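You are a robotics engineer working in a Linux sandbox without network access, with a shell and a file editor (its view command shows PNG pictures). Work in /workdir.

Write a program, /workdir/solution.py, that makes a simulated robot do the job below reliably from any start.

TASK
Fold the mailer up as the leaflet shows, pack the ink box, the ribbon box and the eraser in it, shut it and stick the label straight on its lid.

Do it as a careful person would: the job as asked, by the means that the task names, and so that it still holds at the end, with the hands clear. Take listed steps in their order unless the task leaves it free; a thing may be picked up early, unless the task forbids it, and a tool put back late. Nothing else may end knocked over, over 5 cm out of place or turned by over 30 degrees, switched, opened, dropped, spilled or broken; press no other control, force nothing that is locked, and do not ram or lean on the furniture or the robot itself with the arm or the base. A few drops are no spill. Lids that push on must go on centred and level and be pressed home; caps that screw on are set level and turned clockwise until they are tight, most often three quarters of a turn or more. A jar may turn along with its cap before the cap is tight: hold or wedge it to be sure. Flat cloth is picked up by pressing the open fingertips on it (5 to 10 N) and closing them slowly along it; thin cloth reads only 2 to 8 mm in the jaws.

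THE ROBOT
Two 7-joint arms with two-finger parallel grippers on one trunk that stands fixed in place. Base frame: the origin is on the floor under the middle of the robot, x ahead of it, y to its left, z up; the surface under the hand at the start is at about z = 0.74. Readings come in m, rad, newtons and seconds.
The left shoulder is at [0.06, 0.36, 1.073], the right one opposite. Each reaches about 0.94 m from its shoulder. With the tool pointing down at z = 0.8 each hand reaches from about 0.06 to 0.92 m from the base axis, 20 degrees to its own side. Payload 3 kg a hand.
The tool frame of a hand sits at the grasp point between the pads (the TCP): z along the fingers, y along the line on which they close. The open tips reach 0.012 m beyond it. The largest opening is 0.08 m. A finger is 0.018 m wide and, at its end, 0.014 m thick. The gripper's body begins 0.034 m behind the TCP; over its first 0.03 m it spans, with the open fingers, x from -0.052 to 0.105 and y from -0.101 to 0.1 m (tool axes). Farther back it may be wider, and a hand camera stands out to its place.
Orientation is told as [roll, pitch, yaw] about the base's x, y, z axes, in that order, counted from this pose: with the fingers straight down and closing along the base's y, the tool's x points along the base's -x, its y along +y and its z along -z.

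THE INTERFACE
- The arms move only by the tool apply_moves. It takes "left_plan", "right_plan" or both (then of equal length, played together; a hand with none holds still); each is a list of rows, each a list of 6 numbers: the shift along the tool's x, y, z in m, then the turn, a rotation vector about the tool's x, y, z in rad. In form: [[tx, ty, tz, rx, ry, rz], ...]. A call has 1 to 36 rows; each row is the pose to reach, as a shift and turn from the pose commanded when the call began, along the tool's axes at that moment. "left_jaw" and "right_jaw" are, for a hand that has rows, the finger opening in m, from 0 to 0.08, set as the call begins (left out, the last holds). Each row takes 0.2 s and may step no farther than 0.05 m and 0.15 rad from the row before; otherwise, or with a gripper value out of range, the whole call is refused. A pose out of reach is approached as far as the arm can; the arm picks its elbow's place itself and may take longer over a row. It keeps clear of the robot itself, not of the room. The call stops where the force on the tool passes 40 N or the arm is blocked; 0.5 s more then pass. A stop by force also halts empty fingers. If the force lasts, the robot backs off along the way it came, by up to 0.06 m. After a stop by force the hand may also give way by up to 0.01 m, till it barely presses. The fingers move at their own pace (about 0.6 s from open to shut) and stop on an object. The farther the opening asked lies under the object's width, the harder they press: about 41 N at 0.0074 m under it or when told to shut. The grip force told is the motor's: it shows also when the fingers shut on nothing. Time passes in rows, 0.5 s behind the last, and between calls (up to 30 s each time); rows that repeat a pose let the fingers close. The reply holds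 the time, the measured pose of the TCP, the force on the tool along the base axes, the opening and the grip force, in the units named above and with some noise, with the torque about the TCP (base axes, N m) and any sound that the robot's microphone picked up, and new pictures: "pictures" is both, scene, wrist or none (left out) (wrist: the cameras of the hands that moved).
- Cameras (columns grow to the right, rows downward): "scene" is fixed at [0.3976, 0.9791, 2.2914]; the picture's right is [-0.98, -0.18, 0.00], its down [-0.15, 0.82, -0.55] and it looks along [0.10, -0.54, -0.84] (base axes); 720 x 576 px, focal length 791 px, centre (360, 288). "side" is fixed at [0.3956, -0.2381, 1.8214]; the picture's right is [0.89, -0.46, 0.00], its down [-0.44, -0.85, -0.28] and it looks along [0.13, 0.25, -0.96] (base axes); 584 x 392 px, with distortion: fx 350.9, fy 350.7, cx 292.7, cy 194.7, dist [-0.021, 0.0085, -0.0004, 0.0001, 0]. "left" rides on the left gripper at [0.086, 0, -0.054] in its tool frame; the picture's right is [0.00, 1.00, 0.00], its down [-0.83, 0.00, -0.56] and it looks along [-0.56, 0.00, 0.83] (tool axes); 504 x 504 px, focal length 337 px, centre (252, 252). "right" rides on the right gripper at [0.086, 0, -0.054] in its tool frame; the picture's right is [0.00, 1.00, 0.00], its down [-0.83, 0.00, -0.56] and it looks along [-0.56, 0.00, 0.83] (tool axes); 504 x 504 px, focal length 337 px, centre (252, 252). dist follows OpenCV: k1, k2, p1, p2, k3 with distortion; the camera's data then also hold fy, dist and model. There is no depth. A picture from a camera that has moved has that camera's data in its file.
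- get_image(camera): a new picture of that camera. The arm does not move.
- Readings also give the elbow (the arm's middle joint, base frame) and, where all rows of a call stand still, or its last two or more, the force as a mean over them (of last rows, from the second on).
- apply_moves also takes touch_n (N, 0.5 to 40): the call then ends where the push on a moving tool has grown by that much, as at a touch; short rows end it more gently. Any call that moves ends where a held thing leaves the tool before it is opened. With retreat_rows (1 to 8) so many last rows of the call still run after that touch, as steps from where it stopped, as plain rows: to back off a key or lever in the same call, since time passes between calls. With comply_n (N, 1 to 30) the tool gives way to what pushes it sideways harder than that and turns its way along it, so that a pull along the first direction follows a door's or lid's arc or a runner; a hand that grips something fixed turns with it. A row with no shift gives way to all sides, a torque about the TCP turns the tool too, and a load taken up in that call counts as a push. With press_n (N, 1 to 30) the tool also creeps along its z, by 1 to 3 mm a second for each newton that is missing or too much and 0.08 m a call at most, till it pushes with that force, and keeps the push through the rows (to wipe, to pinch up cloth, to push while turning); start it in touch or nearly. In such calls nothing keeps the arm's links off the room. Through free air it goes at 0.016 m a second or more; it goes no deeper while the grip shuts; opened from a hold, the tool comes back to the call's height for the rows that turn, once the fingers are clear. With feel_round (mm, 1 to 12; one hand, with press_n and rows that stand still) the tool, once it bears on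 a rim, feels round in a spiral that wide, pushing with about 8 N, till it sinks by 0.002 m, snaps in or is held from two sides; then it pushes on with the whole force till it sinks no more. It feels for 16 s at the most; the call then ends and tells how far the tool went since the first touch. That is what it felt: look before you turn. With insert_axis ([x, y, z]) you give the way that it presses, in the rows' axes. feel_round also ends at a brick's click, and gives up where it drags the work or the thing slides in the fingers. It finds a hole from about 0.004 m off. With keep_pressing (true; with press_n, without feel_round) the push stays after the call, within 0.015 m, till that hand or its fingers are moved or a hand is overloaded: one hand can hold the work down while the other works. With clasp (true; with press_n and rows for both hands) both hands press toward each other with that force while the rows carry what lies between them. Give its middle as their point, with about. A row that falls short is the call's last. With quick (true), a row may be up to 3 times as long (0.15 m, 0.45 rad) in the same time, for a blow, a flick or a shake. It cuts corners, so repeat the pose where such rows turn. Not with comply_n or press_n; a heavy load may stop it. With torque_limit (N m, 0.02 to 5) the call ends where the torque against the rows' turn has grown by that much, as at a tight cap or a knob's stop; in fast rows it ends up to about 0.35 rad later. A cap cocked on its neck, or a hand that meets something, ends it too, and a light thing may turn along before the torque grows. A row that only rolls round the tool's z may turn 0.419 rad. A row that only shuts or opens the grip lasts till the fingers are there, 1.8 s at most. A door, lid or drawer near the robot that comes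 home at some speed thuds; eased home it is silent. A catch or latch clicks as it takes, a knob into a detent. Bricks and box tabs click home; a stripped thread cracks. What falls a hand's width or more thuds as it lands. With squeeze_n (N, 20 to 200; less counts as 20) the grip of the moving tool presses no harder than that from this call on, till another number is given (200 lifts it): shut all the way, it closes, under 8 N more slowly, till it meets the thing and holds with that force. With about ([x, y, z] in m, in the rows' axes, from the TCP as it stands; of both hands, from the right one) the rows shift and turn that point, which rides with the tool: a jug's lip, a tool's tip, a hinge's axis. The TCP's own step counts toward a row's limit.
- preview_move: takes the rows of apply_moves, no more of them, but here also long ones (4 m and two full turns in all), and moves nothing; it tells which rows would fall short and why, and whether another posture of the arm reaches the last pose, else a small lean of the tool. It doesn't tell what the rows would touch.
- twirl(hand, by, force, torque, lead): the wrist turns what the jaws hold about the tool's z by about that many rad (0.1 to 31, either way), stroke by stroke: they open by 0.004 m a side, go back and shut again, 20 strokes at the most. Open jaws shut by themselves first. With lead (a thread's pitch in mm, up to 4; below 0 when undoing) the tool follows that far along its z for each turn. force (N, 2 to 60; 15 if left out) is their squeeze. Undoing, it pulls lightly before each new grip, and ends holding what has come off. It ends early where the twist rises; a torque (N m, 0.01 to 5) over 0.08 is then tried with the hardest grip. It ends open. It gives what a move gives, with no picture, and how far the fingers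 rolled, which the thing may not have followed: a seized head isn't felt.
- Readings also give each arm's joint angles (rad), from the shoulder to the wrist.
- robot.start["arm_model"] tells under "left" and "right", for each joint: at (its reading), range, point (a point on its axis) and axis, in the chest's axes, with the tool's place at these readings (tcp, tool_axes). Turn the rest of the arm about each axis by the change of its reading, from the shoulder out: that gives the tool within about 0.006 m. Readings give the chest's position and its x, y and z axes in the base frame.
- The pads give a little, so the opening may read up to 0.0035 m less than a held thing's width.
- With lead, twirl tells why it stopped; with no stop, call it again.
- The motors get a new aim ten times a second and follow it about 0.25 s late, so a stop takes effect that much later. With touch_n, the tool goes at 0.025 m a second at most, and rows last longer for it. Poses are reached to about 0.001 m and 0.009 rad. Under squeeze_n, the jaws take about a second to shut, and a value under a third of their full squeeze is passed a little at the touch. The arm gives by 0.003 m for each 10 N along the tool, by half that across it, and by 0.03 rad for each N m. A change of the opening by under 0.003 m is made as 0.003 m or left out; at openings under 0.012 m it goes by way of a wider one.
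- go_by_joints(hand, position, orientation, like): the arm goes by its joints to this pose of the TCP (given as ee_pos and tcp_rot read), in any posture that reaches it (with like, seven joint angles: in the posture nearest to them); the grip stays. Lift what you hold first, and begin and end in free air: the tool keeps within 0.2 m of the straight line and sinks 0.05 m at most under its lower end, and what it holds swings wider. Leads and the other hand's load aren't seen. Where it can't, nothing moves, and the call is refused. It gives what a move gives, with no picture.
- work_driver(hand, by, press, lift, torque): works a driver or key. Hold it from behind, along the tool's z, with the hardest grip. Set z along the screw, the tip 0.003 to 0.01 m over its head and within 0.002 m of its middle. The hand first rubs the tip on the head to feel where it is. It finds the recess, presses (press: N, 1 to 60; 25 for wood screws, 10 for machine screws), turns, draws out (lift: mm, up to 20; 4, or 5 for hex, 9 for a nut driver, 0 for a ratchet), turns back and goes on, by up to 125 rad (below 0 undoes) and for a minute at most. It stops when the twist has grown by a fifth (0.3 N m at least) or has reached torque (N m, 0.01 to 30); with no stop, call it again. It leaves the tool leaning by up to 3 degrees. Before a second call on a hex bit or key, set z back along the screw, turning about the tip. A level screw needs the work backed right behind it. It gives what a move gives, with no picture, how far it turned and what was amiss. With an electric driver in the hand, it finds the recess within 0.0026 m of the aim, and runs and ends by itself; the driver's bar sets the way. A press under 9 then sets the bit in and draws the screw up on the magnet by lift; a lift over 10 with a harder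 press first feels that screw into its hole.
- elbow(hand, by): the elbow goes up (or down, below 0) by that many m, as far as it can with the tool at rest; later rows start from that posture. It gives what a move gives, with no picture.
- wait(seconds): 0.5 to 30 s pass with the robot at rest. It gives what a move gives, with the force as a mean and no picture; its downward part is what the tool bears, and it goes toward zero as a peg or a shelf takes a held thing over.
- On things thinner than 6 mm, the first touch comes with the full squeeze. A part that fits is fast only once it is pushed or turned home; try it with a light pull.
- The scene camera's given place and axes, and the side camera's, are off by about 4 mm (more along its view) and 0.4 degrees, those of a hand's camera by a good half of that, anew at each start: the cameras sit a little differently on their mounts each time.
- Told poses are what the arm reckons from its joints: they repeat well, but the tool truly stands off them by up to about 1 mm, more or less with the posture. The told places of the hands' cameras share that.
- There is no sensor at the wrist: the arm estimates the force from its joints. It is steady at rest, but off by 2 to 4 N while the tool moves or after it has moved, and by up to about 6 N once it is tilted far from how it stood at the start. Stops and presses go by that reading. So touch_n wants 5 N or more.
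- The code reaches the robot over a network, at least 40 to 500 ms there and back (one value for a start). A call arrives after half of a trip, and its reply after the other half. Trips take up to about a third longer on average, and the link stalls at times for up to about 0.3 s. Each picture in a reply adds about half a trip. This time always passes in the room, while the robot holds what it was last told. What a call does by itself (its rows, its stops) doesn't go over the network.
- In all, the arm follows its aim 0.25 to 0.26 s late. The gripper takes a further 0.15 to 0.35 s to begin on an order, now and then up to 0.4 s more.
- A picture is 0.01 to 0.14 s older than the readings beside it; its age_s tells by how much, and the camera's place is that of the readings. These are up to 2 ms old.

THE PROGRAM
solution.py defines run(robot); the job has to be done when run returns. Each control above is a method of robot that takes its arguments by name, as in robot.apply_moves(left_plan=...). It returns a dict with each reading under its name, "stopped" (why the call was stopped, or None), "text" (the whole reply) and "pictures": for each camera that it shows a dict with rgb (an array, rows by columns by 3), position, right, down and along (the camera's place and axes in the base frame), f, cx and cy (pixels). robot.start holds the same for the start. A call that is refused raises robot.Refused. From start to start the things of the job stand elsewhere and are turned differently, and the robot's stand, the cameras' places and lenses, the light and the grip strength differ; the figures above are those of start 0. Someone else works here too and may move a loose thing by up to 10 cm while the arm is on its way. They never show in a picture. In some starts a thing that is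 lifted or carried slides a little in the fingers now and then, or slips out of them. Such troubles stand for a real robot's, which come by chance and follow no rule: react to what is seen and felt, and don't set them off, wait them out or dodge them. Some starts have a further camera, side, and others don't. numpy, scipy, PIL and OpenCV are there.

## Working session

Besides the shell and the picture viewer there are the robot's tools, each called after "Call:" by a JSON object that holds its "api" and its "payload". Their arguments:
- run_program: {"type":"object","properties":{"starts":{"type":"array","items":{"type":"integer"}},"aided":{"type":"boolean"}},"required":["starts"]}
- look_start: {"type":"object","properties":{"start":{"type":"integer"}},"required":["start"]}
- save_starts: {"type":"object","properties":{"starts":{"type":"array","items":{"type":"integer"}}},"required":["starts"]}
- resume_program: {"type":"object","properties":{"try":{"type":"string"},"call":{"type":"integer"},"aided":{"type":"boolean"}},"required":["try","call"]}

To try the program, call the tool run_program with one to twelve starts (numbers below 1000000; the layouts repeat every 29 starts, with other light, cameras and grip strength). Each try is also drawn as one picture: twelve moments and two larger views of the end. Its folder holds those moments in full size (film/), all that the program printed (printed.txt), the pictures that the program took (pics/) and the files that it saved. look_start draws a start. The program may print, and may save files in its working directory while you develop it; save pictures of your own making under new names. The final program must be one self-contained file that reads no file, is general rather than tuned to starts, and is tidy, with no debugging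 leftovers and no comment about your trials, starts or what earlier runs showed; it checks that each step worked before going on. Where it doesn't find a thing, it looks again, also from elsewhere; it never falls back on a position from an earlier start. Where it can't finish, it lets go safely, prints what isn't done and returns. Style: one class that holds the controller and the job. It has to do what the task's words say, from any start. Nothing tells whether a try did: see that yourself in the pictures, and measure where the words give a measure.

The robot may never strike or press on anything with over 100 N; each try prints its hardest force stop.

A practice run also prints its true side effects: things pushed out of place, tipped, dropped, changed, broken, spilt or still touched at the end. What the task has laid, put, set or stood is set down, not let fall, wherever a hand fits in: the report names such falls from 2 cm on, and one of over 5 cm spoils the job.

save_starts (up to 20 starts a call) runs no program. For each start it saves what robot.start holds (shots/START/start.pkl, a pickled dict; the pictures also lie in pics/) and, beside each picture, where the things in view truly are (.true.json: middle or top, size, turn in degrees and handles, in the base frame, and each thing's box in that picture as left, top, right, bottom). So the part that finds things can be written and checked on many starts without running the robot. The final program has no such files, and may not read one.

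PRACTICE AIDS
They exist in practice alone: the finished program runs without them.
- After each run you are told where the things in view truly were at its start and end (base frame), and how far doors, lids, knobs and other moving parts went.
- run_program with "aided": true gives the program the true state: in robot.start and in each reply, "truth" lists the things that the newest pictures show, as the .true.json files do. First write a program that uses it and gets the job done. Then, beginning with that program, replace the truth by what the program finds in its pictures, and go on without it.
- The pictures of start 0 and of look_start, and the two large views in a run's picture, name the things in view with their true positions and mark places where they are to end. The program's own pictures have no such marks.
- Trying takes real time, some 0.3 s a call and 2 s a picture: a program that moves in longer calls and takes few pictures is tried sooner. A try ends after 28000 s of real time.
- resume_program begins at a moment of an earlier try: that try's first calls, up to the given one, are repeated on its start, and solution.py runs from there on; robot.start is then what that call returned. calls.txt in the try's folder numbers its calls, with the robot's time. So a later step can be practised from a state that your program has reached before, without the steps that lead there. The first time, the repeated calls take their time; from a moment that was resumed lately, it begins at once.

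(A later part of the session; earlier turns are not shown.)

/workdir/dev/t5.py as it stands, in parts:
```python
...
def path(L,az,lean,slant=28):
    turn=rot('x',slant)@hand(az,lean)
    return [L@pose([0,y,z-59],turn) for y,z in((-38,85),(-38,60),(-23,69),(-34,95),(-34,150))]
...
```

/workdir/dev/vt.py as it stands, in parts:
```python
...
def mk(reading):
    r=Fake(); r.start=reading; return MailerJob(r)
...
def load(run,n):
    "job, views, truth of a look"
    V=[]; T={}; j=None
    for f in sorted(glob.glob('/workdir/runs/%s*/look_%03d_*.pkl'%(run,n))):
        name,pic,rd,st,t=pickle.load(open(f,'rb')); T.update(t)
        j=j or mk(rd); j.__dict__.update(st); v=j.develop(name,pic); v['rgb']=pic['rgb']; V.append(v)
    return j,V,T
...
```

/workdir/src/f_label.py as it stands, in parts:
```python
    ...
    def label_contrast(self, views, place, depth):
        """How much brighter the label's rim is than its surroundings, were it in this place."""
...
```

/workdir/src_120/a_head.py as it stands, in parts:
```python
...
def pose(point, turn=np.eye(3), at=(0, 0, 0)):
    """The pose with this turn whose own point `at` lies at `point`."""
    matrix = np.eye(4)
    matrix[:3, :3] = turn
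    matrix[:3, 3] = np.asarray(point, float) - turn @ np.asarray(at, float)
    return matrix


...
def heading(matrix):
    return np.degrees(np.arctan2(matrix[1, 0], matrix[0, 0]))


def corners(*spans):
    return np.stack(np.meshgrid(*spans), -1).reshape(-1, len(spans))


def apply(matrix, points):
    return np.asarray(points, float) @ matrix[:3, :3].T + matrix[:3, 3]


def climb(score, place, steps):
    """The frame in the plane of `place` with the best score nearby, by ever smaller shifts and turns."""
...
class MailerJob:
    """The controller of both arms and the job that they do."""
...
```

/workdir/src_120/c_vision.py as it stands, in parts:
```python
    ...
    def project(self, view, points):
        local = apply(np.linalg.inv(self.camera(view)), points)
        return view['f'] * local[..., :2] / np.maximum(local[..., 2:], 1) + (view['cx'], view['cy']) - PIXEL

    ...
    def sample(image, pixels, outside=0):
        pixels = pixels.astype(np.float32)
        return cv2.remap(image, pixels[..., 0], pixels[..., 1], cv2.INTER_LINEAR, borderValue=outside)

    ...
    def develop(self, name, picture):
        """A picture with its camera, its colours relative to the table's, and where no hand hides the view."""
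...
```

Call:
{"api": "resume_program", "payload": {"try": "113_start51", "call": 556, "aided": true}}

```text
start 51: the program ran to its end; ended at 1273 s after 82 calls; force stops 2, the hardest at 40 N; side effects: mo label is still touched; picture: runs/126_start51/film.png
truly, at the start (base frame, m): mailer middle [0.475, -0.057, 0.741], turned -82.0 degrees; ink box middle [0.33, 0.28, 0.749], turned 89.0 degrees; mailer inside top [0.479, -0.057, 0.743], turned -82.0 degrees; ribbon box middle [0.523, 0.218, 0.748], turned -14.0 degrees; eraser middle [0.287, -0.267, 0.748], turned -151.0 degrees; label middle [0.377, -0.411, 0.799], turned -88.0 degrees; mailer right inner wall middle [0.5, -0.24, 0.741], turned to -0.0 degrees (shut 90.0, open 0.0); label feeder middle [0.415, -0.41, 0.775], turned -88.0 degrees; mailer right wall top middle [0.496, -0.21, 0.741], turned to -0.0 degrees (shut 90.0, open 0.0); mailer right outer wall middle [0.492, -0.178, 0.741], turned to -0.0 degrees (shut 90.0, open 0.0); mailer right front ear middle [0.413, -0.179, 0.741], turned to -0.0 degrees (shut 90.0, open 0.0); mailer right back ear middle [0.568, -0.158, 0.741], turned to 0.0 degrees (shut 90.0, open 0.0); mailer right lid wing middle [0.647, -0.137, 0.741], turned to 0.0 degrees (shut 90.0, open 0.0); mailer left inner wall middle [0.45, 0.126, 0.741], turned to -0.0 degrees (shut 90.0, open 0.0); mailer left wall top middle [0.455, 0.095, 0.741], turned to -0.0 degrees (shut 90.0, open 0.0); mailer left back ear middle [0.538, 0.065, 0.741], turned to 0.0 degrees (shut 90.0, open 0.0)
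truly, at the end (base frame, m): mailer middle [0.454, 0.038, 0.741], turned -83.0 degrees; ink box middle [0.45, 0.078, 0.752], turned -172.0 degrees; mailer inside top [0.458, 0.038, 0.743], turned -83.0 degrees; ribbon box middle [0.454, -0.005, 0.751], turned 6.0 degrees; eraser middle [0.454, 0.038, 0.751], turned -173.0 degrees; label middle [0.698, -0.112, 1.055], turned 0.0 degrees; leaflet middle [0.838, -0.1, 0.873], turned -96.0 degrees; mailer right wall top middle [0.465, -0.052, 0.799], turned to 86.9 degrees (shut 90.0, open 0.0); mailer right back ear middle [0.493, -0.048, 0.768], turned to 89.4 degrees (shut 90.0, open 0.0); mailer left wall top middle [0.442, 0.127, 0.799], turned to 87.2 degrees (shut 90.0, open 0.0); mailer back wall middle [0.504, 0.044, 0.77], turned to 91.2 degrees (shut 90.0, open 0.0); mailer right lid wing middle [0.465, -0.042, 0.776], turned to 94.4 degrees (shut 90.0, open 0.0); mailer right outer wall middle [0.466, -0.055, 0.77], turned to 89.5 degrees (shut 90.0, open 0.0); mailer right inner wall middle [0.465, -0.048, 0.771], turned to 92.4 degrees (shut 90.0, open 0.0); mailer lid middle [0.454, 0.038, 0.796], turned to 91.4 degrees (shut 90.0, open 0.0); mailer left back ear middle [0.47, 0.131, 0.768], turned to 89.4 degrees (shut 90.0, open 0.0)
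truly, parts that move: mailer right inner wall turns from 90 (shut) to 0 (open) degrees: -0 at the start, -0.1 to 154.6 on the way, 92.4 at the end; mailer right wall top turns from 90 (shut) to 0 (open) degrees: -0 at the start, -1.5 to 90.7 on the way, 86.9 at the end; mailer right outer wall turns from 90 (shut) to 0 (open) degrees: -0 at the start, -0.8 to 90.5 on the way, 89.5 at the end; mailer right front ear turns from 90 (shut) to 0 (open) degrees: -0 at the start, -33.5 to 144.9 on the way, 89.4 at the end; mailer right back ear turns from 90 (shut) to 0 (open) degrees: 0 at the start, -0.3 to 144.2 on the way, 89.4 at the end; mailer right lid wing turns from 90 (shut) to 0 (open) degrees: 0 at the start, -0.1 to 172 on the way, 94.4 at the end; mailer left inner wall turns from 90 (shut) to 0 (open) degrees: -0 at the start, -0 to 154.6 on the way, 92 at the end; mailer left wall top turns from 90 (shut) to 0 (open) degrees: -0 at the start, -1.6 to 89.6 on the way, 87.2 at the end
trouble: a pose is out of reach
trouble: a pose is out of reach
trouble: a pose is out of reach
FAILED stick_label() the step did not work
```

```bash
cd /workdir; for r in 125_start31 126_start51; do echo == $r; cat runs/$r/printed.txt; cut -c1-80 runs/$r/marks.txt; sed 's/ M(.*LAB/ LAB/; s/ [A-Za-z]*=[-0-9]*//g' runs/$r/log.txt | grep -v "^clock\|genexpr" | cut -c1-260 | awk 'NR>6 && NR<40'; done; grep STOP runs/125_start31/log.txt | cut -c1-50
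```

```text
== 125_start31
[553] 1206s setup  M(1,-1,1 y0 t0) Lbe=89 Li=91 Lo=90 Lr=88 Lw=103 Rbe=89 Ri=91 
[558] 1215s label contrast 1.13  M(1,-1,1 y0 t0) LAB(5,-5,0 y2 t0) Lbe=89 Lo=90 
[566] 1223s grip 0 0 4  M(1,-1,1 y0 t0) LAB(2,-1,0 y0 t0) Lbe=89 Li=91 Lo=90 Lr=
[570] 1236s pinched  M(1,-1,1 y0 t0) LAB(2,0,11 y0 t26) front=89 lid=92 Rbe=89 R
[572] 1241s peeled  M(1,-1,1 y0 t0) LAB(390,-36,176 y-3 t64) Lbe=89 Lo=90 Lr=88 
[577] 1255s label contrast 0.43  M(1,-1,1 y0 t0) LAB(23,5,136 y0 t53) back=91 fr
[577] 1255s held [ -2.5 -26.3] 0.4  M(1,-1,1 y0 t0) LAB(23,5,136 y0 t53) back=91
[577] 1255s ok  M(1,-1,1 y0 t0) LAB(23,5,136 y0 t53) back=91 front=89 Lr=88 lid=
[580] 1264s laid  M(1,-0,1 y0 t0) LAB(20,4,71 y0 t4) back=91 front=89 lid=92 Rbe
[585] 1275s released  M(1,-0,1 y0 t0) LAB(19,-1,59 y0 t3) back=91 front=89 lid=9
[617] 1343s inspect 0.93 lid=84 |  M(1,-1,1 y0 t0) LAB(19,-1,58 y0 t3) Lbe=89 Li
[623] 1353s label contrast 0.83  M(1,-1,1 y0 t0) LAB(19,-1,58 y0 t3) back=91 fro
[623] 1353s label at [18.1 -0.8] -0.5  M(1,-1,1 y0 t0) LAB(19,-1,58 y0 t3) back=
[623] 1353s ok  M(1,-1,1 y0 t0) LAB(19,-1,58 y0 t3) back=91 front=89 Lr=88 lid=9
[623] 1353s stick_label()  M(1,-1,1 y0 t0) LAB(19,-1,58 y0 t3) back=91 front=89 
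[560] 1220s travel.straighten R(410.5,152.7,230.1) F(0,0,-2) o24.2 q-0.1,-0.0,0.8 LAB(2,-1,0 y0 t0)
[561] 1222s travel.glide R(409.4,151.7,229.9) F(1,2,-2) o24.2 q-0.1,-0.0,0.8 LAB(2,-1,0 y0 t0)
[564] 1223s travel.glide R(409.4,151.7,229.9) F(1,2,-2) o24.2 q-0.1,-0.0,0.8 LAB(2,-1,0 y0 t0)
[567] 1228s attempt.peel_label R(387.8,-50.1,125.3) F(0,0,2) o24.2 q-0.3,-2.4,0.1 LAB(2,-1,0 y0 t0)
[568] 1230s peel_label.settle R(386.5,-68.0,85.4) F(0,-0,-1) o24.2 q-0.5,-2.7,0.2 LAB(2,-1,0 y0 t0)
[569] 1233s attempt.peel_label R(386.8,-53.7,69.0) F(-1,-1,-3) o24.2 q-0.5,-2.8,0.2 LAB(2,1,7 y0 t0)
[570] 1236s attempt.peel_label R(386.5,-54.2,69.1) F(-0,2,-1) o0.3 q-0.5,-2.8,0.2 LAB(2,0,11 y0 t26)
[571] 1239s attempt.peel_label R(386.5,-64.5,149.3) F(0,2,-1) o0.3 q-0.1,-2.1,-0.0 LAB(3,-23,67 y0 t64)
[572] 1241s attempt.peel_label R(387.5,-46.3,199.7) F(0,0,-3) o0.3 q0.5,-2.1,-0.4 LAB(390,-36,176 y-3 t64)
[573] 1245s persist.label_held R(20.4,-20.2,176.1) F(2,1,-3) o0.3 q1.7,-2.4,-0.6 LAB(22,-5,155 y0 t53)
[574] 1246s label_held.settle R(20.7,-10.8,156.4) F(-0,0,1) o0.3 q1.7,-2.3,-0.5 LAB(23,5,135 y0 t53)
[575] 1251s travel.glide L(-249.9,111.2,259.9) F(-0,2,1) o79.7 q-0.0,0.0,1.1 LAB(23,5,136 y0 t53)
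[576] 1254s travel.glide L(20.1,87.9,258.9) F(1,1,-0) o79.7 q0.3,0.1,1.1 LAB(23,5,135 y0 t53)
[577] 1255s label_held.look L(19.9,87.9,258.9) F(1,1,0) o79.7 q0.3,0.1,1.1 LAB(23,5,136 y0 t53)
[578] 1257s attempt.lay_label L(20.0,74.7,130.6) F(1,-0,-2) o20.4 q0.3,0.2,1.2 LAB(23,5,136 y0 t53)
[579] 1262s attempt.lay_label R(17.1,-20.2,84.9) F(2,2,1) o0.3 q1.8,-2.1,-0.5 LAB(19,5,78 y0 t24)
[580] 1264s attempt.lay_label R(17.5,-22.5,72.1) F(-1,2,-0) o0.3 q1.9,-2.1,-0.5 LAB(20,4,71 y0 t4)
[581] 1267s attempt.lay_label L(20.2,26.7,70.3) F(2,-0,-2) o20.4 q0.3,0.3,1.0 LAB(20,4,71 y0 t4)
[582] 1269s feel.nudge L(20.3,26.9,65.4) F(0,-1,8) o20.4 q0.3,0.3,1.0 LAB(20,4,71 y0 t9)
[583] 1270s hold_down.nudge L(20.4,26.9,65.4) F(0,-1,8) o20.4 q0.3,0.3,1.0 LAB(20,4,71 y0 t9)
[584] 1272s lay_label.nudge R(17.4,-23.1,73.9) F(-1,1,-1) o6.7 q1.9,-2.1,-0.5 LAB(20,2,71 y0 t20)
[585] 1275s attempt.lay_label R(17.0,-65.3,109.3) F(0,1,0) o6.7 q1.8,-2.1,-0.6 LAB(19,-1,59 y0 t3)
[586] 1276s lay_label.lift L(20.2,27.0,68.2) F(2,1,-2) o20.4 q0.3,0.3,1.0 LAB(19,-1,58 y0 t3)
[587] 1278s lift.settle L(20.0,26.3,125.0) F(2,0,-2) o20.4 q0.3,0.3,1.1 LAB(19,-1,58 y0 t3)
[588] 1279s travel.glide R(18.4,-63.5,148.6) F(-0,-0,-2) o6.7 q1.7,-2.3,-0.6 LAB(19,-1,58 y0 t3) | right hand out of reach, approached as far as the arm can: row 2 (row 2: joint 6, 7 at its end (1 is at the shoulder); short by 0.021 m and 0.017 rad)
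[589] 1284s travel.straighten R(487.5,115.6,340.4) F(0,-0,-4) o6.7 q0.9,0.3,1.2 LAB(19,-1,58 y0 t3)
[590] 1285s travel.glide R(482.4,65.6,299.9) F(-2,-1,-1) o6.7 q0.8,0.4,1.1 LAB(19,-1,58 y0 t3)
[591] 1286s travel.glide R(482.6,65.7,299.9) F(-1,-1,-0) o6.7 q0.8,0.4,1.1 LAB(19,-1,58 y0 t3)
[592] 1292s travel.glide L(19.9,13.5,111.3) F(1,1,-1) o0.0 q0.2,-0.0,0.4 LAB(19,-1,58 y0 t3)
[593] 1293s travel.glide L(20.1,12.6,109.7) F(-0,2,-1) o0.0 q0.1,-0.0,0.4 LAB(19,-1,58 y0 t3)
[594] 1294s travel.glide L(20.4,12.2,67.9) F(-0,0,-0) o0.0 q0.1,-0.1,0.3 LAB(19,-1,58 y0 t3)
[595] 1297s feel.nudge L(20.2,12.6,59.8) F(0,2,3) o0.0 q0.1,-0.1,0.3 LAB(19,-1,58 y0 t3)
[596] 1299s feel.nudge L(20.4,12.6,59.7) F(-2,-0,11) o0.0 q0.1,-0.1,0.3 LAB(19,-1,58 y0 t3)
== 126_start51
trouble: a pose is out of reach
trouble: a pose is out of reach
trouble: a pose is out of reach
FAILED stick_label() the step did not work
[556] 1122s setup  M(-1,-0,1 y0 t0) Lbe=89 Li=92 Lo=90 Lr=87 Lw=103 Rbe=89 Ri=92
[562] 1132s label contrast 1.10  M(-1,-0,1 y0 t0) LAB(1,-3,0 y2 t0) Lbe=89 Lfe=8
[566] 1137s grip 180 -50 4  M(-1,-0,1 y0 t0) LAB(1,-1,0 y1 t0) Lr=87 lid=91 Rbe=
[570] 1149s pinched  M(-1,-0,1 y0 t0) LAB(1,4,12 y-0 t0) Lbe=89 Lo=90 Lr=87 Rbe=
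[572] 1154s peeled  M(-1,-0,1 y0 t0) LAB(435,-132,177 y-6 t64) Lbe=89 Lfe=89 Li=
[578] 1171s label contrast 0.25  M(-1,-0,1 y0 t0) LAB(21,3,131 y0 t61) back=91 f
[584] 1184s label contrast 0.07  M(-1,-0,1 y0 t0) LAB(476,-122,185 y83 t90) Lbe=
[595] 1199s label spot 1.33  M(-1,-0,1 y0 t0) LAB(243,126,393 y83 t90) back=91 L
[600] 1207s label contrast 0.24  M(-1,-0,1 y0 t0) LAB(472,-69,185 y83 t90) Lbe=8
[610] 1222s label spot 1.30  M(-1,-0,1 y0 t0) LAB(332,115,393 y82 t89) back=91 L
[615] 1231s label contrast 0.08  M(-1,-0,1 y0 t0) LAB(468,-119,186 y83 t90) Lbe=
[625] 1244s label spot 1.25  M(-1,-0,1 y0 t0) LAB(153,134,393 y83 t90) back=91 L
[638] 1273s fail  M(-1,-0,1 y0 t0) LAB(177,224,315 y83 t88) back=91 Lbe=89 Lr=87
[563] 1136s travel.glide R(345.6,65.3,229.8) F(-0,-2,2) o24.3 q0.4,0.0,0.8 LAB(1,-1,0 y1 t0)
[564] 1137s travel.glide R(345.7,65.1,229.6) F(0,-1,2) o24.3 q0.4,0.0,0.8 LAB(1,-1,0 y1 t0)
[567] 1142s attempt.peel_label R(433.3,-148.5,129.9) F(2,-0,0) o24.3 q-0.1,1.1,1.1 LAB(1,-1,0 y1 t0)
[568] 1144s peel_label.settle R(431.8,-166.1,89.6) F(3,-1,1) o24.3 q-0.1,1.1,1.1 LAB(1,-1,0 y1 t0)
[569] 1147s attempt.peel_label R(432.5,-151.4,71.8) F(3,-0,2) o24.3 q-0.0,1.2,1.0 LAB(1,1,7 y1 t0)
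[570] 1149s attempt.peel_label R(432.8,-150.5,72.9) F(1,-0,6) o0.3 q-0.0,1.2,1.0 LAB(1,4,12 y-0 t0)
[571] 1153s attempt.peel_label R(431.6,-162.4,152.9) F(1,0,1) o0.3 q-0.1,1.0,1.1 LAB(1,-23,68 y-0 t65)
[572] 1154s attempt.peel_label R(433.2,-143.1,202.9) F(3,0,0) o0.3 q-0.0,1.0,1.2 LAB(435,-132,177 y-6 t64)
[573] 1157s label_held.straighten R(347.0,65.8,230.2) F(2,-3,-0) o0.3 q0.2,0.0,0.8 LAB(370,63,212 y-7 t90)
[574] 1161s persist.label_held R(19.1,-20.6,176.5) F(3,1,2) o0.3 q0.4,2.2,0.6 LAB(20,-7,151 y0 t61)
[575] 1162s label_held.settle R(19.4,-10.2,156.7) F(2,-1,3) o0.3 q0.4,2.2,0.6 LAB(21,4,131 y0 t61)
[576] 1167s travel.glide L(-248.2,119.9,259.7) F(-0,-0,1) o80.1 q0.0,0.0,1.1 LAB(21,3,131 y0 t61)
[577] 1170s travel.glide L(19.9,89.2,259.3) F(-0,-0,1) o80.1 q0.3,0.0,1.2 LAB(20,3,131 y0 t61)
[578] 1171s label_held.look L(19.8,89.2,259.2) F(-1,-0,0) o80.1 q0.3,0.0,1.2 LAB(21,3,131 y0 t61)
[579] 1176s travel.glide L(-334.1,86.1,286.0) F(0,-1,2) o80.1 q0.1,0.0,1.0 LAB(20,3,131 y0 t61)
[580] 1178s travel.glide L(-374.8,70.4,300.0) F(1,-0,2) o80.1 q0.2,0.1,1.0 LAB(20,3,131 y0 t61)
[581] 1179s travel.glide L(-374.9,69.9,299.7) F(1,-0,2) o80.1 q0.2,0.1,1.0 LAB(20,3,131 y0 t61)
[582] 1182s travel.glide R(434.0,-131.7,209.4) F(1,-0,3) o80.1 q0.0,-0.0,1.1 LAB(475,-121,185 y82 t89)
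[583] 1183s travel.glide R(434.1,-131.7,209.4) F(2,0,2) o80.1 q0.0,-0.0,1.1 LAB(474,-122,185 y81 t88)
[584] 1184s find_label.look R(434.1,-131.7,209.4) F(2,0,2) o80.1 q0.0,-0.0,1.1 LAB(476,-122,185 y83 t90)
[585] 1186s travel.glide R(313.3,-46.2,410.1) F(2,-2,1) o80.1 q0.2,0.1,1.8 LAB(339,-41,387 y75 t69)
[586] 1187s travel.glide R(313.3,-45.3,410.3) F(2,-2,1) o80.1 q0.2,0.1,1.8 LAB(352,-42,384 y83 t87)
[587] 1189s travel.glide L(-242.4,19.0,410.8) F(-0,-1,1) o80.1 q0.3,0.1,1.8 LAB(354,-42,384 y83 t90)
[588] 1190s travel.glide L(-242.4,18.9,410.7) F(0,-1,1) o80.1 q0.3,0.1,1.8 LAB(353,-43,384 y82 t90)
[589] 1191s overview.look L(-242.4,18.9,410.8) F(1,-1,1) o80.1 q0.3,0.1,1.8 R(313.1,-45.4,410.5) F(1,-2,0) o80.1 q0.2,0.1,1.8 LAB(354,-43,384 y83 t90)
[590] 1193s travel.glide R(201.7,120.1,418.3) F(2,-1,2) o80.1 q0.3,0.0,1.8 LAB(227,129,396 y77 t69)
[591] 1194s travel.glide R(201.9,120.3,418.4) F(0,-1,2) o80.1 q0.3,0.0,1.8 LAB(241,127,393 y83 t87)
[592] 1196s travel.glide L(-95.4,155.7,419.7) F(0,-1,0) o80.1 q0.5,-0.0,1.8 LAB(242,126,393 y83 t90)
[593] 1197s travel.straighten L(-95.8,155.5,418.5) F(1,-1,1) o80.1 q0.2,0.1,1.8 LAB(242,126,393 y82 t89)
[594] 1198s travel.glide L(-95.6,155.4,418.4) F(1,-1,1) o80.1 q0.2,0.1,1.8 LAB(243,126,393 y83 t90)
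[595] 1199s overview.look L(-95.6,155.4,418.4) F(1,-1,1) o80.1 q0.2,0.1,1.8 R(201.8,120.3,418.5) F(-0,-2,3) o80.1 q0.3,0.0,1.8 LAB(243,126,393 y83 t90)
[596] 1201s travel.glide L(-375.2,68.4,301.4) F(0,-1,2) o80.1 q-0.0,-0.0,1.0 LAB(242,126,393 y82 t88)
[597] 1202s travel.glide L(-375.2,68.7,301.7) F(0,-1,2) o80.1 q-0.0,-0.0,1.0 LAB(243,126,393 y83 t90)
```

```bash
cd /workdir; for f in runs/1[0-2][0-9]_*/marks.txt; do grep -B1 " held " $f | grep contrast | awk '{printf "%s ",$5}'; done; echo; grep -H "label contrast 0.[0-3]" runs/1[0-2][0-9]_*/marks.txt | cut -c1-110; ls runs/126_start51/pics runs/124_start120/pics runs/125_start31/pics | grep png | tr '\n' ' '; ls runs/12[456]*/look*; cat dev/vt.py | head -30
```

```text
0.36 0.49 0.45 0.42 0.36 0.45 0.34 0.35 0.45 0.39 0.53 0.52 0.62 0.35 0.41 0.45 0.36 0.43 0.45 0.45 0.38 0.42 0.44 0.42 0.36 0.45 0.63 0.41 0.47 0.41 0.38 0.43 0.33 0.49 0.57 0.52 0.48 0.42 0.45 0.36 0.39 0.40 0.57 0.40 0.39 0.41 0.47 0.36 0.52 0.58 0.44 0.42 0.38 0.32 0.46 0.52 0.43 0.44 0.37 0.45 0.59 0.58 0.44 0.43 
runs/103_start2/marks.txt:[542] 1211s label contrast 0.36  M(1,0,1 y-0 t0) LAB(22,6,117 y1 t54) back=91 front=
runs/108_start10/marks.txt:[552] 1227s label contrast 0.02  M(-2,-1,1 y-1 t0) LAB(-0,7,0 y-1 t0) back=91 front
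runs/108_start10/marks.txt:[574] 1282s label contrast 0.36  M(-2,-1,1 y-1 t0) LAB(25,13,110 y-4 t58) back=91 f
runs/108_start12/marks.txt:[560] 1173s label contrast 0.34  M(-0,-0,1 y0 t0) LAB(19,5,122 y-1 t54) back=91 fro
runs/108_start13/marks.txt:[502] 1056s label contrast 0.35  M(-1,-1,1 y0 t0) LAB(21,2,119 y0 t54) back=91 fron
runs/108_start22/marks.txt:[525] 1096s label contrast 0.39  M(-0,-0,1 y-0 t0) LAB(22,9,115 y-0 t54) back=91 fr
runs/108_start9/marks.txt:[515] 1076s label contrast 0.35  M(0,-0,1 y-0 t0) LAB(22,5,121 y-0 t53) back=91 fron
runs/110_start5/marks.txt:[678] 1138s label contrast 0.02  M(-1,-1,1 y0 t0) LAB(0,6,0 y0 t0) back=91 front=89 
runs/111_start17/marks.txt:[484] 1148s label contrast 0.36  M(0,-1,1 y0 t0) LAB(21,4,120 y-1 t54) back=91 fron
runs/111_start21/marks.txt:[528] 1140s label contrast 0.38  M(0,-0,1 y-1 t0) LAB(20,5,119 y-1 t54) back=91 fro
runs/113_start30/marks.txt:[492] 1033s label contrast 0.36  M(0,-1,1 y-0 t0) LAB(21,3,119 y1 t54) back=91 fron
runs/113_start53/marks.txt:[601] 1249s label contrast 0.38  M(-0,-0,1 y0 t0) LAB(20,7,116 y-1 t54) back=91 fro
runs/115_start29/marks.txt:[493] 1044s label contrast 0.33  M(-1,-0,1 y0 t0) LAB(21,9,116 y-1 t54) back=91 fro
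runs/116_start29/marks.txt:[486] 1026s label contrast 0.36  M(-1,-0,1 y-0 t0) LAB(21,3,119 y-0 t54) back=91 fr
runs/116_start32/marks.txt:[530] 1077s label contrast 0.39  M(-1,0,1 y0 t0) LAB(20,8,115 y-1 t54) back=91 fron
runs/116_start40/marks.txt:[556] 1238s label contrast 0.39  M(1,-0,1 y0 t0) LAB(21,6,117 y0 t54) back=91 front
runs/116_start47/marks.txt:[534] 1119s label contrast 0.36  M(0,0,1 y0 t0) LAB(19,7,117 y0 t54) back=91 front=
runs/117_start50/marks.txt:[509] 1111s label contrast 0.38  M(-1,-0,1 y0 t0) LAB(21,8,115 y-1 t54) back=91 fro
runs/117_start52/marks.txt:[522] 1102s label contrast 0.15  M(-1,-0,1 y-0 t0) LAB(-1,7,0 y0 t0) back=91 front=
runs/117_start52/marks.txt:[545] 1157s label contrast 0.32  M(-1,-0,1 y-0 t0) LAB(23,8,111 y-2 t57) back=91 fr
runs/117_start59/marks.txt:[502] 1071s label contrast 0.37  M(-0,-1,1 y0 t0) LAB(20,5,119 y0 t54) back=91 fron
runs/123_start120/marks.txt:[590] 1388s label contrast 0.13  M(-0,-0,1 y0 t0) LAB(41,7,132 y-23 t53) back=91 f
runs/126_start51/marks.txt:[578] 1171s label contrast 0.25  M(-1,-0,1 y0 t0) LAB(21,3,131 y0 t61) back=91 fron
runs/126_start51/marks.txt:[584] 1184s label contrast 0.07  M(-1,-0,1 y0 t0) LAB(476,-122,185 y83 t90) Lbe=89 
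runs/126_start51/marks.txt:[600] 1207s label contrast 0.24  M(-1,-0,1 y0 t0) LAB(472,-69,185 y83 t90) Lbe=89 L
runs/126_start51/marks.txt:[615] 1231s label contrast 0.08  M(-1,-0,1 y0 t0) LAB(468,-119,186 y83 t90) Lbe=89 
614_right.png 642_left.png 681_left.png 681_right.png 687_left.png 615_left.png 615_right.png 620_right.png 640_left.png 682_left.png 682_right.png 688_left.png 616_left.png 616_right.png 622_right.png 639_left.png 645_right.png 650_left.png 650_right.png 656_left.png 656_right.png 662_right.png 667_left.png 667_right.png 672_left.png 672_right.png 677_right.png 682_left.png 682_right.png 687_left.png 687_right.png runs/124_start120/look_552_right.pkl
runs/124_start120/look_579_left.pkl
runs/124_start120/look_617_left.pkl
runs/124_start120/look_617_right.pkl
runs/124_start120/look_623_left.pkl
runs/125_start31/look_558_right.pkl
runs/125_start31/look_577_left.pkl
runs/125_start31/look_617_left.pkl
runs/125_start31/look_617_right.pkl
runs/125_start31/look_623_left.pkl
runs/126_start51/look_562_right.pkl
runs/126_start51/look_578_left.pkl
runs/126_start51/look_584_right.pkl
runs/126_start51/look_589_left.pkl
runs/126_start51/look_589_right.pkl
runs/126_start51/look_595_left.pkl
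runs/126_start51/look_595_right.pkl
runs/126_start51/look_600_right.pkl
runs/126_start51/look_605_left.pkl
runs/126_start51/look_605_right.pkl
runs/126_start51/look_610_left.pkl
runs/126_start51/look_610_right.pkl
runs/126_start51/look_615_right.pkl
runs/126_start51/look_620_left.pkl
runs/126_start51/look_620_right.pkl
runs/126_start51/look_625_left.pkl
runs/126_start51/look_625_right.pkl
import pickle,cv2,numpy as np,glob,sys,time
src=''.join(open(f).read() for f in sorted(glob.glob('/workdir/src/*.py')))
exec(src)
class Fake: pass
def mk(reading):
    r=Fake(); r.start=reading; return MailerJob(r)
def yaw(M): return np.degrees(np.arctan2(M[1,0],M[0,0]))
def survey(f):
    data,T=pickle.load(open(f,'rb')); j=mk(data[0][2]); V=[]
    for tag,P,rd in data:
        j.reading=rd
        for n in HANDS: v=j.develop(n,P[n]); v['card']=j.cardness(v); v['rgb']=P[n]['rgb']; V.append(v)
    return j,V,T
def draw(j,v,k=2):
    im=cv2.resize(v['rgb'],None,fx=k,fy=k,interpolation=cv2.INTER_CUBIC); im[cv2.resize(v['clear'],None,fx=k,fy=k)==0]//=2
    F=j.panel_frames(j.base,j.angle)
    for c in [j.panel_corners(F,n,1.5) for n in F]: cv2.polylines(im,[np.int32(((j.project(v,c)+.5)*k-.5)*16)],True,(255,0,0),1,cv2.LINE_AA,4)
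    return im

def chartpic(j,V,route=None,k=1):
    im=np.zeros((*GRID.shape[:2],3),'u1')
    for v in V[::-1]:
        px=j.project(v,GRID); m=j.sample(v['clear'],px)>0; im[m]=j.sample(v['rgb'],px)[m]
    im[j.room<0]=im[j.room<0]//2+np.uint8([100,0,0]); im[int((j.edge-100)/5)]=(0,255,0)
    if route is not None:
        sw=j.swept(route); im[(sw>0)&(sw<8)]=(255,255,0); f=j.footprint([flat(*route[-1])]); im[f>cv2.erode(f,np.ones((3,3),'u1'))]=(0,255,255)
    for it in j.items:
        for c,r in np.int32(np.round(j.cells(j.item_outline(it)))): im[r,c]=0
    return cv2.resize(np.ascontiguousarray(im[::-1,::-1]),None,fx=k,fy=k,interpolation=cv2.INTER_NEAREST)
def load(run,n):
```

```bash
cd /workdir; sed -n 30,50p dev/vt.py; cat > dev/n6.py <<'E'
import sys; sys.path.insert(0,'/workdir/dev')
exec(open('/workdir/dev/vt.py').read())
ims=[]
for f in ['126_start51/look_578_left','124_start120/look_579_left','125_start31/look_577_left','117_start52/look_545_left','117_start52/look_522_left','115_start29/look_493_left']:
    name,pic,rd,st,now=pickle.load(open('/workdir/runs/'+f+'.pkl','rb'))
    j=mk(rd); j.__dict__.update(st); j.reading=rd; v=j.develop(name,pic); im=pic['rgb'].copy()
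    c=cv2.morphologyEx(v['clear'],cv2.MORPH_GRADIENT,np.ones((2,2),'u1')); im[c>0]=(255,0,0); ims.append(im)
cv2.imwrite('/workdir/tmp/a.png',np.vstack([np.hstack(ims[:3]),np.hstack(ims[3:])])[...,::-1])
E
python3 dev/n6.py
```

```text
def load(run,n):
    "job, views, truth of a look"
    V=[]; T={}; j=None
    for f in sorted(glob.glob('/workdir/runs/%s*/look_%03d_*.pkl'%(run,n))):
        name,pic,rd,st,t=pickle.load(open(f,'rb')); T.update(t)
        j=j or mk(rd); j.__dict__.update(st); v=j.develop(name,pic); v['rgb']=pic['rgb']; V.append(v)
    return j,V,T
def tbase(T): m=T['mailer']; return flat(*1e3*np.array(m['centre'][:2]),m['yaw'])
def show(ims,f='/workdir/tmp/a.png'): cv2.imwrite(f,np.hstack(ims)[...,::-1])
sys.path.insert(0,'/workdir/dev')
def tlabel(s):
    import layouts
    t=layouts.truth(s)['label']; return pose([*1e3*np.array(t['centre'][:2]),TABLE+59],rot('z',t['yaw']))
def rectify(j,v,F,img=None,w=70,y0=-70,y1=120,k=1.5):
    P=np.stack(np.meshgrid(np.arange(-w,w,1/k),np.arange(y1,y0,-1/k),[0]),-1)[:,:,0]
    return j.sample(v['rgb'] if img is None else img,j.project(v,apply(F,P)))
```

View /workdir/tmp/a.png

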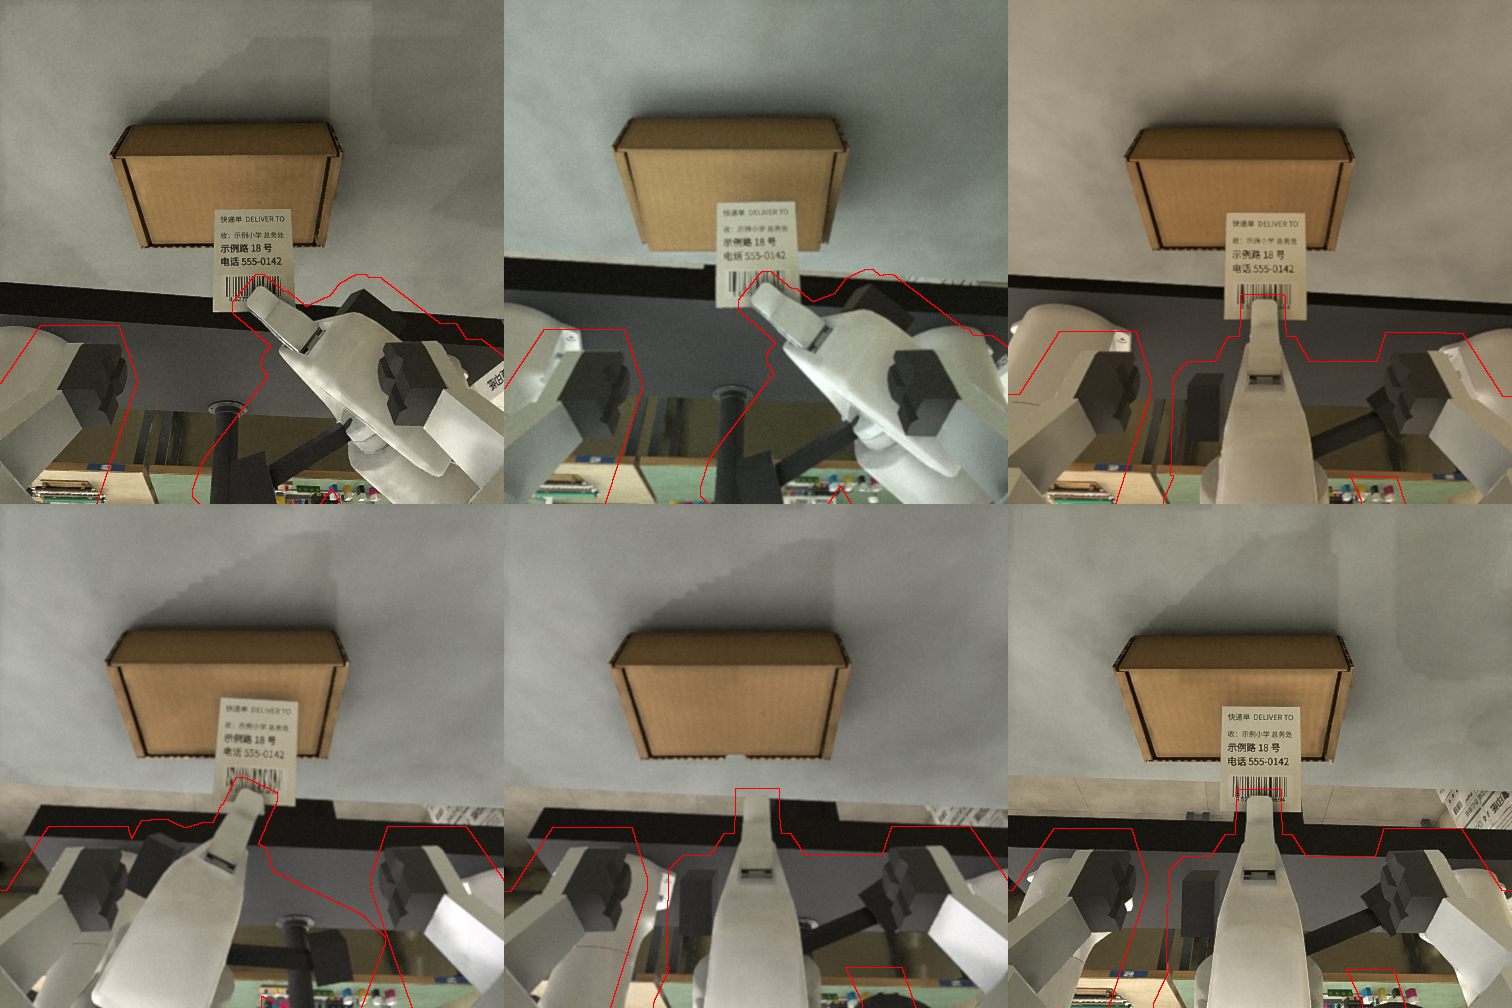

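```bash
cd /workdir; cat > dev/n6.py <<'E'
import sys,re,os; sys.path.insert(0,'/workdir/dev')
exec(open('/workdir/dev/vt.py').read())
MailerJob.mark=lambda s,t:None
rows=[]
for lg in sorted(glob.glob('/workdir/runs/1[0-2][0-9]_*/log.txt')):
    d=os.path.dirname(lg)
    if d.split('/')[-1]<'103': continue
    for l in open(lg):
        m=re.match(r'\[(\d+)\] \d+s (label_held|find_label|labelled).look',l)
        if not m: continue
        n=int(m.group(1)); kind=m.group(2)
        try: S=pickle.load(open(d+'/state_%d.pkl'%n,'rb'))
        except Exception: continue
        f=glob.glob(d+'/look_%03d_*.pkl'%n)[0]
        name,pic,rd,st,now=pickle.load(open(f,'rb'))
        j=mk(rd); j.__dict__.update(S); j.reading=rd
        if name not in j.grey or j.grey[name].tolist()==[1,1,1]: continue
        v=j.develop(name,pic)
        place={'label_held':lambda:j.aim['right']@np.linalg.inv(j.grip),'find_label':lambda:j.label,'labelled':lambda:j.base@pose([20,0,59.5])}[kind]()
        p0=place
        for depth in (12,6,3,1.5): place=climb(lambda g:j.label_contrast([v],g,depth),place,(depth/3,depth/8))
        c=j.label_contrast([v],place,3)
        def ink(place):
            px=j.project(v,apply(place,corners(np.arange(-22,23,1.5),np.arange(-10,34,1.),[0]).reshape(44,30,3)))
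            L=j.sample(v['light'],px); return abs(np.diff(L,axis=1)).mean()/L.mean(), j.sample(v['card'],px).mean()
        tr=re.search(r'LAB\([^)]*\)',l)
        rows.append((kind,round(c,2),*np.round(ink(place),3),d.split('/')[-1],n,tr.group(0) if tr else ''))
for kind in('label_held','find_label','labelled'):
    R=sorted([r for r in rows if r[0]==kind],key=lambda r:r[1]); print(kind,len(R))
    for r in R[:9]: print('  ',*r[1:])
    print('  by ink'); 
    for r in sorted(R,key=lambda r:r[2])[:8]: print('  ',*r[1:])
E
python3 dev/n6.py
```

```text
label_held 68
   0.02 0.015 1.0 108_start10 552 LAB(-0,7,0 y-1 t0)
   0.02 0.03 0.513 110_start5 678 LAB(0,6,0 y0 t0)
   0.15 0.019 0.983 117_start52 522 LAB(-1,7,0 y0 t0)
   0.25 0.085 0.156 126_start51 578 LAB(21,3,131 y0 t61)
   0.32 0.047 0.176 117_start52 545 LAB(23,8,111 y-2 t57)
   0.33 0.081 0.135 115_start29 493 LAB(21,9,116 y-1 t54)
   0.34 0.041 0.14 108_start12 560 LAB(19,5,122 y-1 t54)
   0.35 0.059 0.235 108_start13 502 LAB(21,2,119 y0 t54)
   0.36 0.052 0.158 103_start2 542 LAB(22,6,117 y1 t54)
  by ink
   0.02 0.015 1.0 108_start10 552 LAB(-0,7,0 y-1 t0)
   0.15 0.019 0.983 117_start52 522 LAB(-1,7,0 y0 t0)
   0.02 0.03 0.513 110_start5 678 LAB(0,6,0 y0 t0)
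   0.34 0.041 0.14 108_start12 560 LAB(19,5,122 y-1 t54)
   0.47 0.043 0.061 113_start43 545 LAB(20,10,112 y-1 t54)
   0.58 0.044 0.069 121_start120 575 LAB(21,3,121 y1 t54)
   0.44 0.046 0.042 124_start120 579 LAB(21,5,130 y0 t61)
   0.62 0.046 0.037 108_start7 510 LAB(21,8,115 y-1 t54)
find_label 71
   0.07 0.044 0.0 126_start51 584 LAB(476,-122,185 y83 t90)
   0.08 0.041 0.0 126_start51 615 LAB(468,-119,186 y83 t90)
   0.24 0.028 0.001 126_start51 600 LAB(472,-69,185 y83 t90)
   0.83 0.044 0.0 118_start34 481 LAB(-1,-1,0 y-4 t0)
   0.85 0.063 0.0 115_start44 542 LAB(-4,-0,0 y0 t1)
   0.86 0.051 0.0 117_start57 513 LAB(2,-1,0 y-4 t0)
   0.89 0.042 0.0 110_start5 656 LAB(-0,4,0 y3 t0)
   0.9 0.043 0.0 110_start5 686 LAB(0,6,0 y0 t0)
   0.9 0.05 0.0 115_start34 562 LAB(-1,-1,0 y-4 t1)
  by ink
   0.24 0.028 0.001 126_start51 600 LAB(472,-69,185 y83 t90)
   0.92 0.04 0.0 111_start23 507 LAB(1,-5,0 y3 t1)
   1.0 0.04 0.0 111_start27 608 LAB(0,-3,0 y4 t0)
   0.08 0.041 0.0 126_start51 615 LAB(468,-119,186 y83 t90)
   0.93 0.041 0.0 115_start29 475 LAB(-2,2,0 y-4 t0)
   0.96 0.041 0.0 113_start30 474 LAB(2,2,0 y-3 t0)
   1.06 0.041 0.0 115_start41 533 LAB(0,-6,0 y-1 t0)
   0.89 0.042 0.0 110_start5 656 LAB(-0,4,0 y3 t0)
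labelled 63
   0.45 0.013 0.0 115_start44 604 LAB(20,-1,58 y0 t3)
   0.73 0.059 0.0 118_start34 545 LAB(20,1,58 y0 t3)
   0.77 0.061 0.0 111_start17 528 LAB(21,0,58 y0 t3)
   0.77 0.066 0.0 116_start55 646 LAB(19,1,58 y1 t3)
   0.77 0.039 0.0 124_start120 623 LAB(21,1,58 y1 t3)
   0.79 0.068 0.0 111_start23 573 LAB(20,0,58 y1 t3)
   0.79 0.053 0.0 117_start50 555 LAB(18,0,58 y-0 t3)
   0.8 0.065 0.0 115_start34 626 LAB(19,2,58 y0 t3)
   0.8 0.056 0.0 116_start42 561 LAB(19,1,58 y-0 t3)
  by ink
   0.45 0.013 0.0 115_start44 604 LAB(20,-1,58 y0 t3)
   0.77 0.039 0.0 124_start120 623 LAB(21,1,58 y1 t3)
   0.8 0.039 0.0 117_start52 591 LAB(21,-1,58 y-1 t3)
   0.83 0.039 0.0 108_start12 607 LAB(21,0,58 y0 t3)
   0.83 0.04 0.0 113_start43 592 LAB(19,0,58 y-1 t3)
   0.87 0.043 0.0 121_start120 621 LAB(19,1,58 y-0 t3)
   0.88 0.044 0.0 108_start7 555 LAB(21,0,58 y0 t3)
   0.82 0.045 0.0 108_start22 571 LAB(18,-1,58 y1 t3)
```

```bash
cd /workdir; python3 - <<'E'
s=open('dev/n6.py').read()
a=s.index("        p0=place"); b=s.index("        tr=re.search")
s=s[:a]+'''        p0=place; res=[]; L0=v['light'].copy(); ps=[]
        for w in (0,0.4,0.8):
            v['light']=L0-w*v['level']*v['card']; place=p0
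            for depth in (12,6,3,1.5): place=climb(lambda g:j.label_contrast([v],g,depth),place,(depth/3,depth/8))
            res.append(round(j.label_contrast([v],place,3),2)); ps.append(place)
        D=np.linalg.inv(ps[0])@ps[1]; px=j.project(v,apply(p0,corners(np.arange(-22,23,1.5),np.arange(15,34,1.),[0]))[None])
        res+=[np.round([*D[:2,3],heading(D)],1),round(float(j.sample(v['card'],px).mean()),2)]
'''+s[b:]
s=s.replace("round(c,2),*np.round(ink(place),3)","*res").replace("print('  by ink'); ","print('  by w .4, worst shifts',np.abs([r[4] for r in R if r[1]>.24]).max(0),np.mean([r[4] for r in R if r[1]>.24],0).round(2), 'card',max(r[5] for r in R if r[1]>.24))")
open('dev/n6.py','w').write(s)
E
python3 dev/n6.py; grep contrast runs/115_start44/marks.txt | cut -c1-60
```

```text
label_held 68
   0.02 0.12 0.12 [6.5 7.7 3.4] 1.0 108_start10 552 LAB(-0,7,0 y-1 t0)
   0.02 0.03 0.03 [-0.   5.8 -1.7] 1.0 110_start5 678 LAB(0,6,0 y0 t0)
   0.15 0.18 0.18 [ 1.   0.1 -1.5] 1.0 117_start52 522 LAB(-1,7,0 y0 t0)
   0.25 0.23 0.28 [-12.2  -0.3 -23.1] 0.1 126_start51 578 LAB(21,3,131 y0 t61)
   0.32 0.49 0.66 [ 0.  -0.3  0.3] 0.13 117_start52 545 LAB(23,8,111 y-2 t57)
   0.33 0.51 0.7 [-0.  -0.2 -0.4] 0.1 115_start29 493 LAB(21,9,116 y-1 t54)
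   0.34 0.52 0.69 [ 0.2 -0.1  0.3] 0.1 108_start12 560 LAB(19,5,122 y-1 t54)
   0.35 0.48 0.61 [-0.1 -0.7  0.2] 0.2 108_start13 502 LAB(21,2,119 y0 t54)
   0.36 0.51 0.66 [-0.  -0.4  0. ] 0.13 103_start2 542 LAB(22,6,117 y1 t54)
  by w .4, worst shifts [12.2  0.7 23.1] [-0.18 -0.19 -0.36] card 0.27
   0.02 0.03 0.03 [-0.   5.8 -1.7] 1.0 110_start5 678 LAB(0,6,0 y0 t0)
   0.02 0.12 0.12 [6.5 7.7 3.4] 1.0 108_start10 552 LAB(-0,7,0 y-1 t0)
   0.15 0.18 0.18 [ 1.   0.1 -1.5] 1.0 117_start52 522 LAB(-1,7,0 y0 t0)
   0.25 0.23 0.28 [-12.2  -0.3 -23.1] 0.1 126_start51 578 LAB(21,3,131 y0 t61)
   0.35 0.48 0.61 [-0.1 -0.7  0.2] 0.2 108_start13 502 LAB(21,2,119 y0 t54)
   0.32 0.49 0.66 [ 0.  -0.3  0.3] 0.13 117_start52 545 LAB(23,8,111 y-2 t57)
   0.36 0.49 0.63 [ 0.2 -0.  -0.1] 0.15 113_start30 492 LAB(21,3,119 y1 t54)
   0.33 0.51 0.7 [-0.  -0.2 -0.4] 0.1 115_start29 493 LAB(21,9,116 y-1 t54)
find_label 71
   0.07 0.07 0.07 [ 0.1 -0.2  0.3] 0.0 126_start51 584 LAB(476,-122,185 y83 t90)
   0.08 0.08 0.08 [ 0.1 -0.   0.2] 0.0 126_start51 615 LAB(468,-119,186 y83 t90)
   0.24 0.24 0.23 [ 0.3 -1.1 -0.6] 0.0 126_start51 600 LAB(472,-69,185 y83 t90)
   0.83 0.83 0.83 [ 0. -0.  0.] 0.0 118_start34 481 LAB(-1,-1,0 y-4 t0)
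   0.85 0.85 0.86 [-0.2 -0.1 -0. ] 0.0 115_start44 542 LAB(-4,-0,0 y0 t1)
   0.86 0.86 0.87 [-0.1  0.1 -0.1] 0.0 117_start57 513 LAB(2,-1,0 y-4 t0)
   0.89 0.9 0.9 [-0.1 -0.   0. ] 0.0 110_start5 656 LAB(-0,4,0 y3 t0)
   0.9 0.9 0.9 [ 0.  0. -0.] 0.0 110_start5 686 LAB(0,6,0 y0 t0)
   0.9 0.9 0.9 [-0.   0.1  0. ] 0.0 115_start34 562 LAB(-1,-1,0 y-4 t1)
  by w .4, worst shifts [0.2 0.2 0.2] [-0.01  0.   -0.  ] card 0.0
   0.07 0.07 0.07 [ 0.1 -0.2  0.3] 0.0 126_start51 584 LAB(476,-122,185 y83 t90)
   0.08 0.08 0.08 [ 0.1 -0.   0.2] 0.0 126_start51 615 LAB(468,-119,186 y83 t90)
   0.24 0.24 0.23 [ 0.3 -1.1 -0.6] 0.0 126_start51 600 LAB(472,-69,185 y83 t90)
   0.83 0.83 0.83 [ 0. -0.  0.] 0.0 118_start34 481 LAB(-1,-1,0 y-4 t0)
   0.85 0.85 0.86 [-0.2 -0.1 -0. ] 0.0 115_start44 542 LAB(-4,-0,0 y0 t1)
   0.86 0.86 0.87 [-0.1  0.1 -0.1] 0.0 117_start57 513 LAB(2,-1,0 y-4 t0)
   0.89 0.9 0.9 [-0.1 -0.   0. ] 0.0 110_start5 656 LAB(-0,4,0 y3 t0)
   0.9 0.9 0.9 [ 0.  0. -0.] 0.0 110_start5 686 LAB(0,6,0 y0 t0)
labelled 63
   0.45 0.85 1.25 [-0.   0.2 -0. ] 0.0 115_start44 604 LAB(20,-1,58 y0 t3)
   0.73 1.13 1.53 [0.  0.  0.2] 0.0 118_start34 545 LAB(20,1,58 y0 t3)
   0.77 1.17 1.57 [-0.1 -0.   0.1] 0.0 111_start17 528 LAB(21,0,58 y0 t3)
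   0.77 1.17 1.57 [-0.   0.  -0.1] 0.0 116_start55 646 LAB(19,1,58 y1 t3)
   0.77 1.17 1.57 [ 0.  -0.  -0.1] 0.0 124_start120 623 LAB(21,1,58 y1 t3)
   0.79 1.19 1.59 [ 0.1 -0.  -0.1] 0.0 111_start23 573 LAB(20,0,58 y1 t3)
   0.79 1.19 1.59 [-0.1  0.  -0. ] 0.0 117_start50 555 LAB(18,0,58 y-0 t3)
   0.8 1.19 1.6 [ 0.  -0.2 -0.1] 0.0 115_start34 626 LAB(19,2,58 y0 t3)
   0.8 1.2 1.6 [-0.2  0.  -0.2] 0.0 116_start42 561 LAB(19,1,58 y-0 t3)
  by w .4, worst shifts [0.2 0.2 0.3] [-0.02 -0.03 -0.01] card 0.0
   0.45 0.85 1.25 [-0.   0.2 -0. ] 0.0 115_start44 604 LAB(20,-1,58 y0 t3)
   0.73 1.13 1.53 [0.  0.  0.2] 0.0 118_start34 545 LAB(20,1,58 y0 t3)
   0.77 1.17 1.57 [-0.1 -0.   0.1] 0.0 111_start17 528 LAB(21,0,58 y0 t3)
   0.77 1.17 1.57 [-0.   0.  -0.1] 0.0 116_start55 646 LAB(19,1,58 y1 t3)
   0.77 1.17 1.57 [ 0.  -0.  -0.1] 0.0 124_start120 623 LAB(21,1,58 y1 t3)
   0.79 1.19 1.59 [ 0.1 -0.  -0.1] 0.0 111_start23 573 LAB(20,0,58 y1 t3)
   0.79 1.19 1.59 [-0.1  0.  -0. ] 0.0 117_start50 555 LAB(18,0,58 y-0 t3)
   0.8 1.19 1.6 [ 0.  -0.2 -0.1] 0.0 115_start34 626 LAB(19,2,58 y0 t3)
[542] 1270s label contrast 0.85  M(-1,-0,1 y1 t0) LAB(-4,-0,
[559] 1312s label contrast 0.42  M(-1,-0,1 y1 t0) LAB(22,5,1
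[604] 1418s label contrast 0.45  M(-0,0,1 y0 t0) LAB(20,-1,5
```

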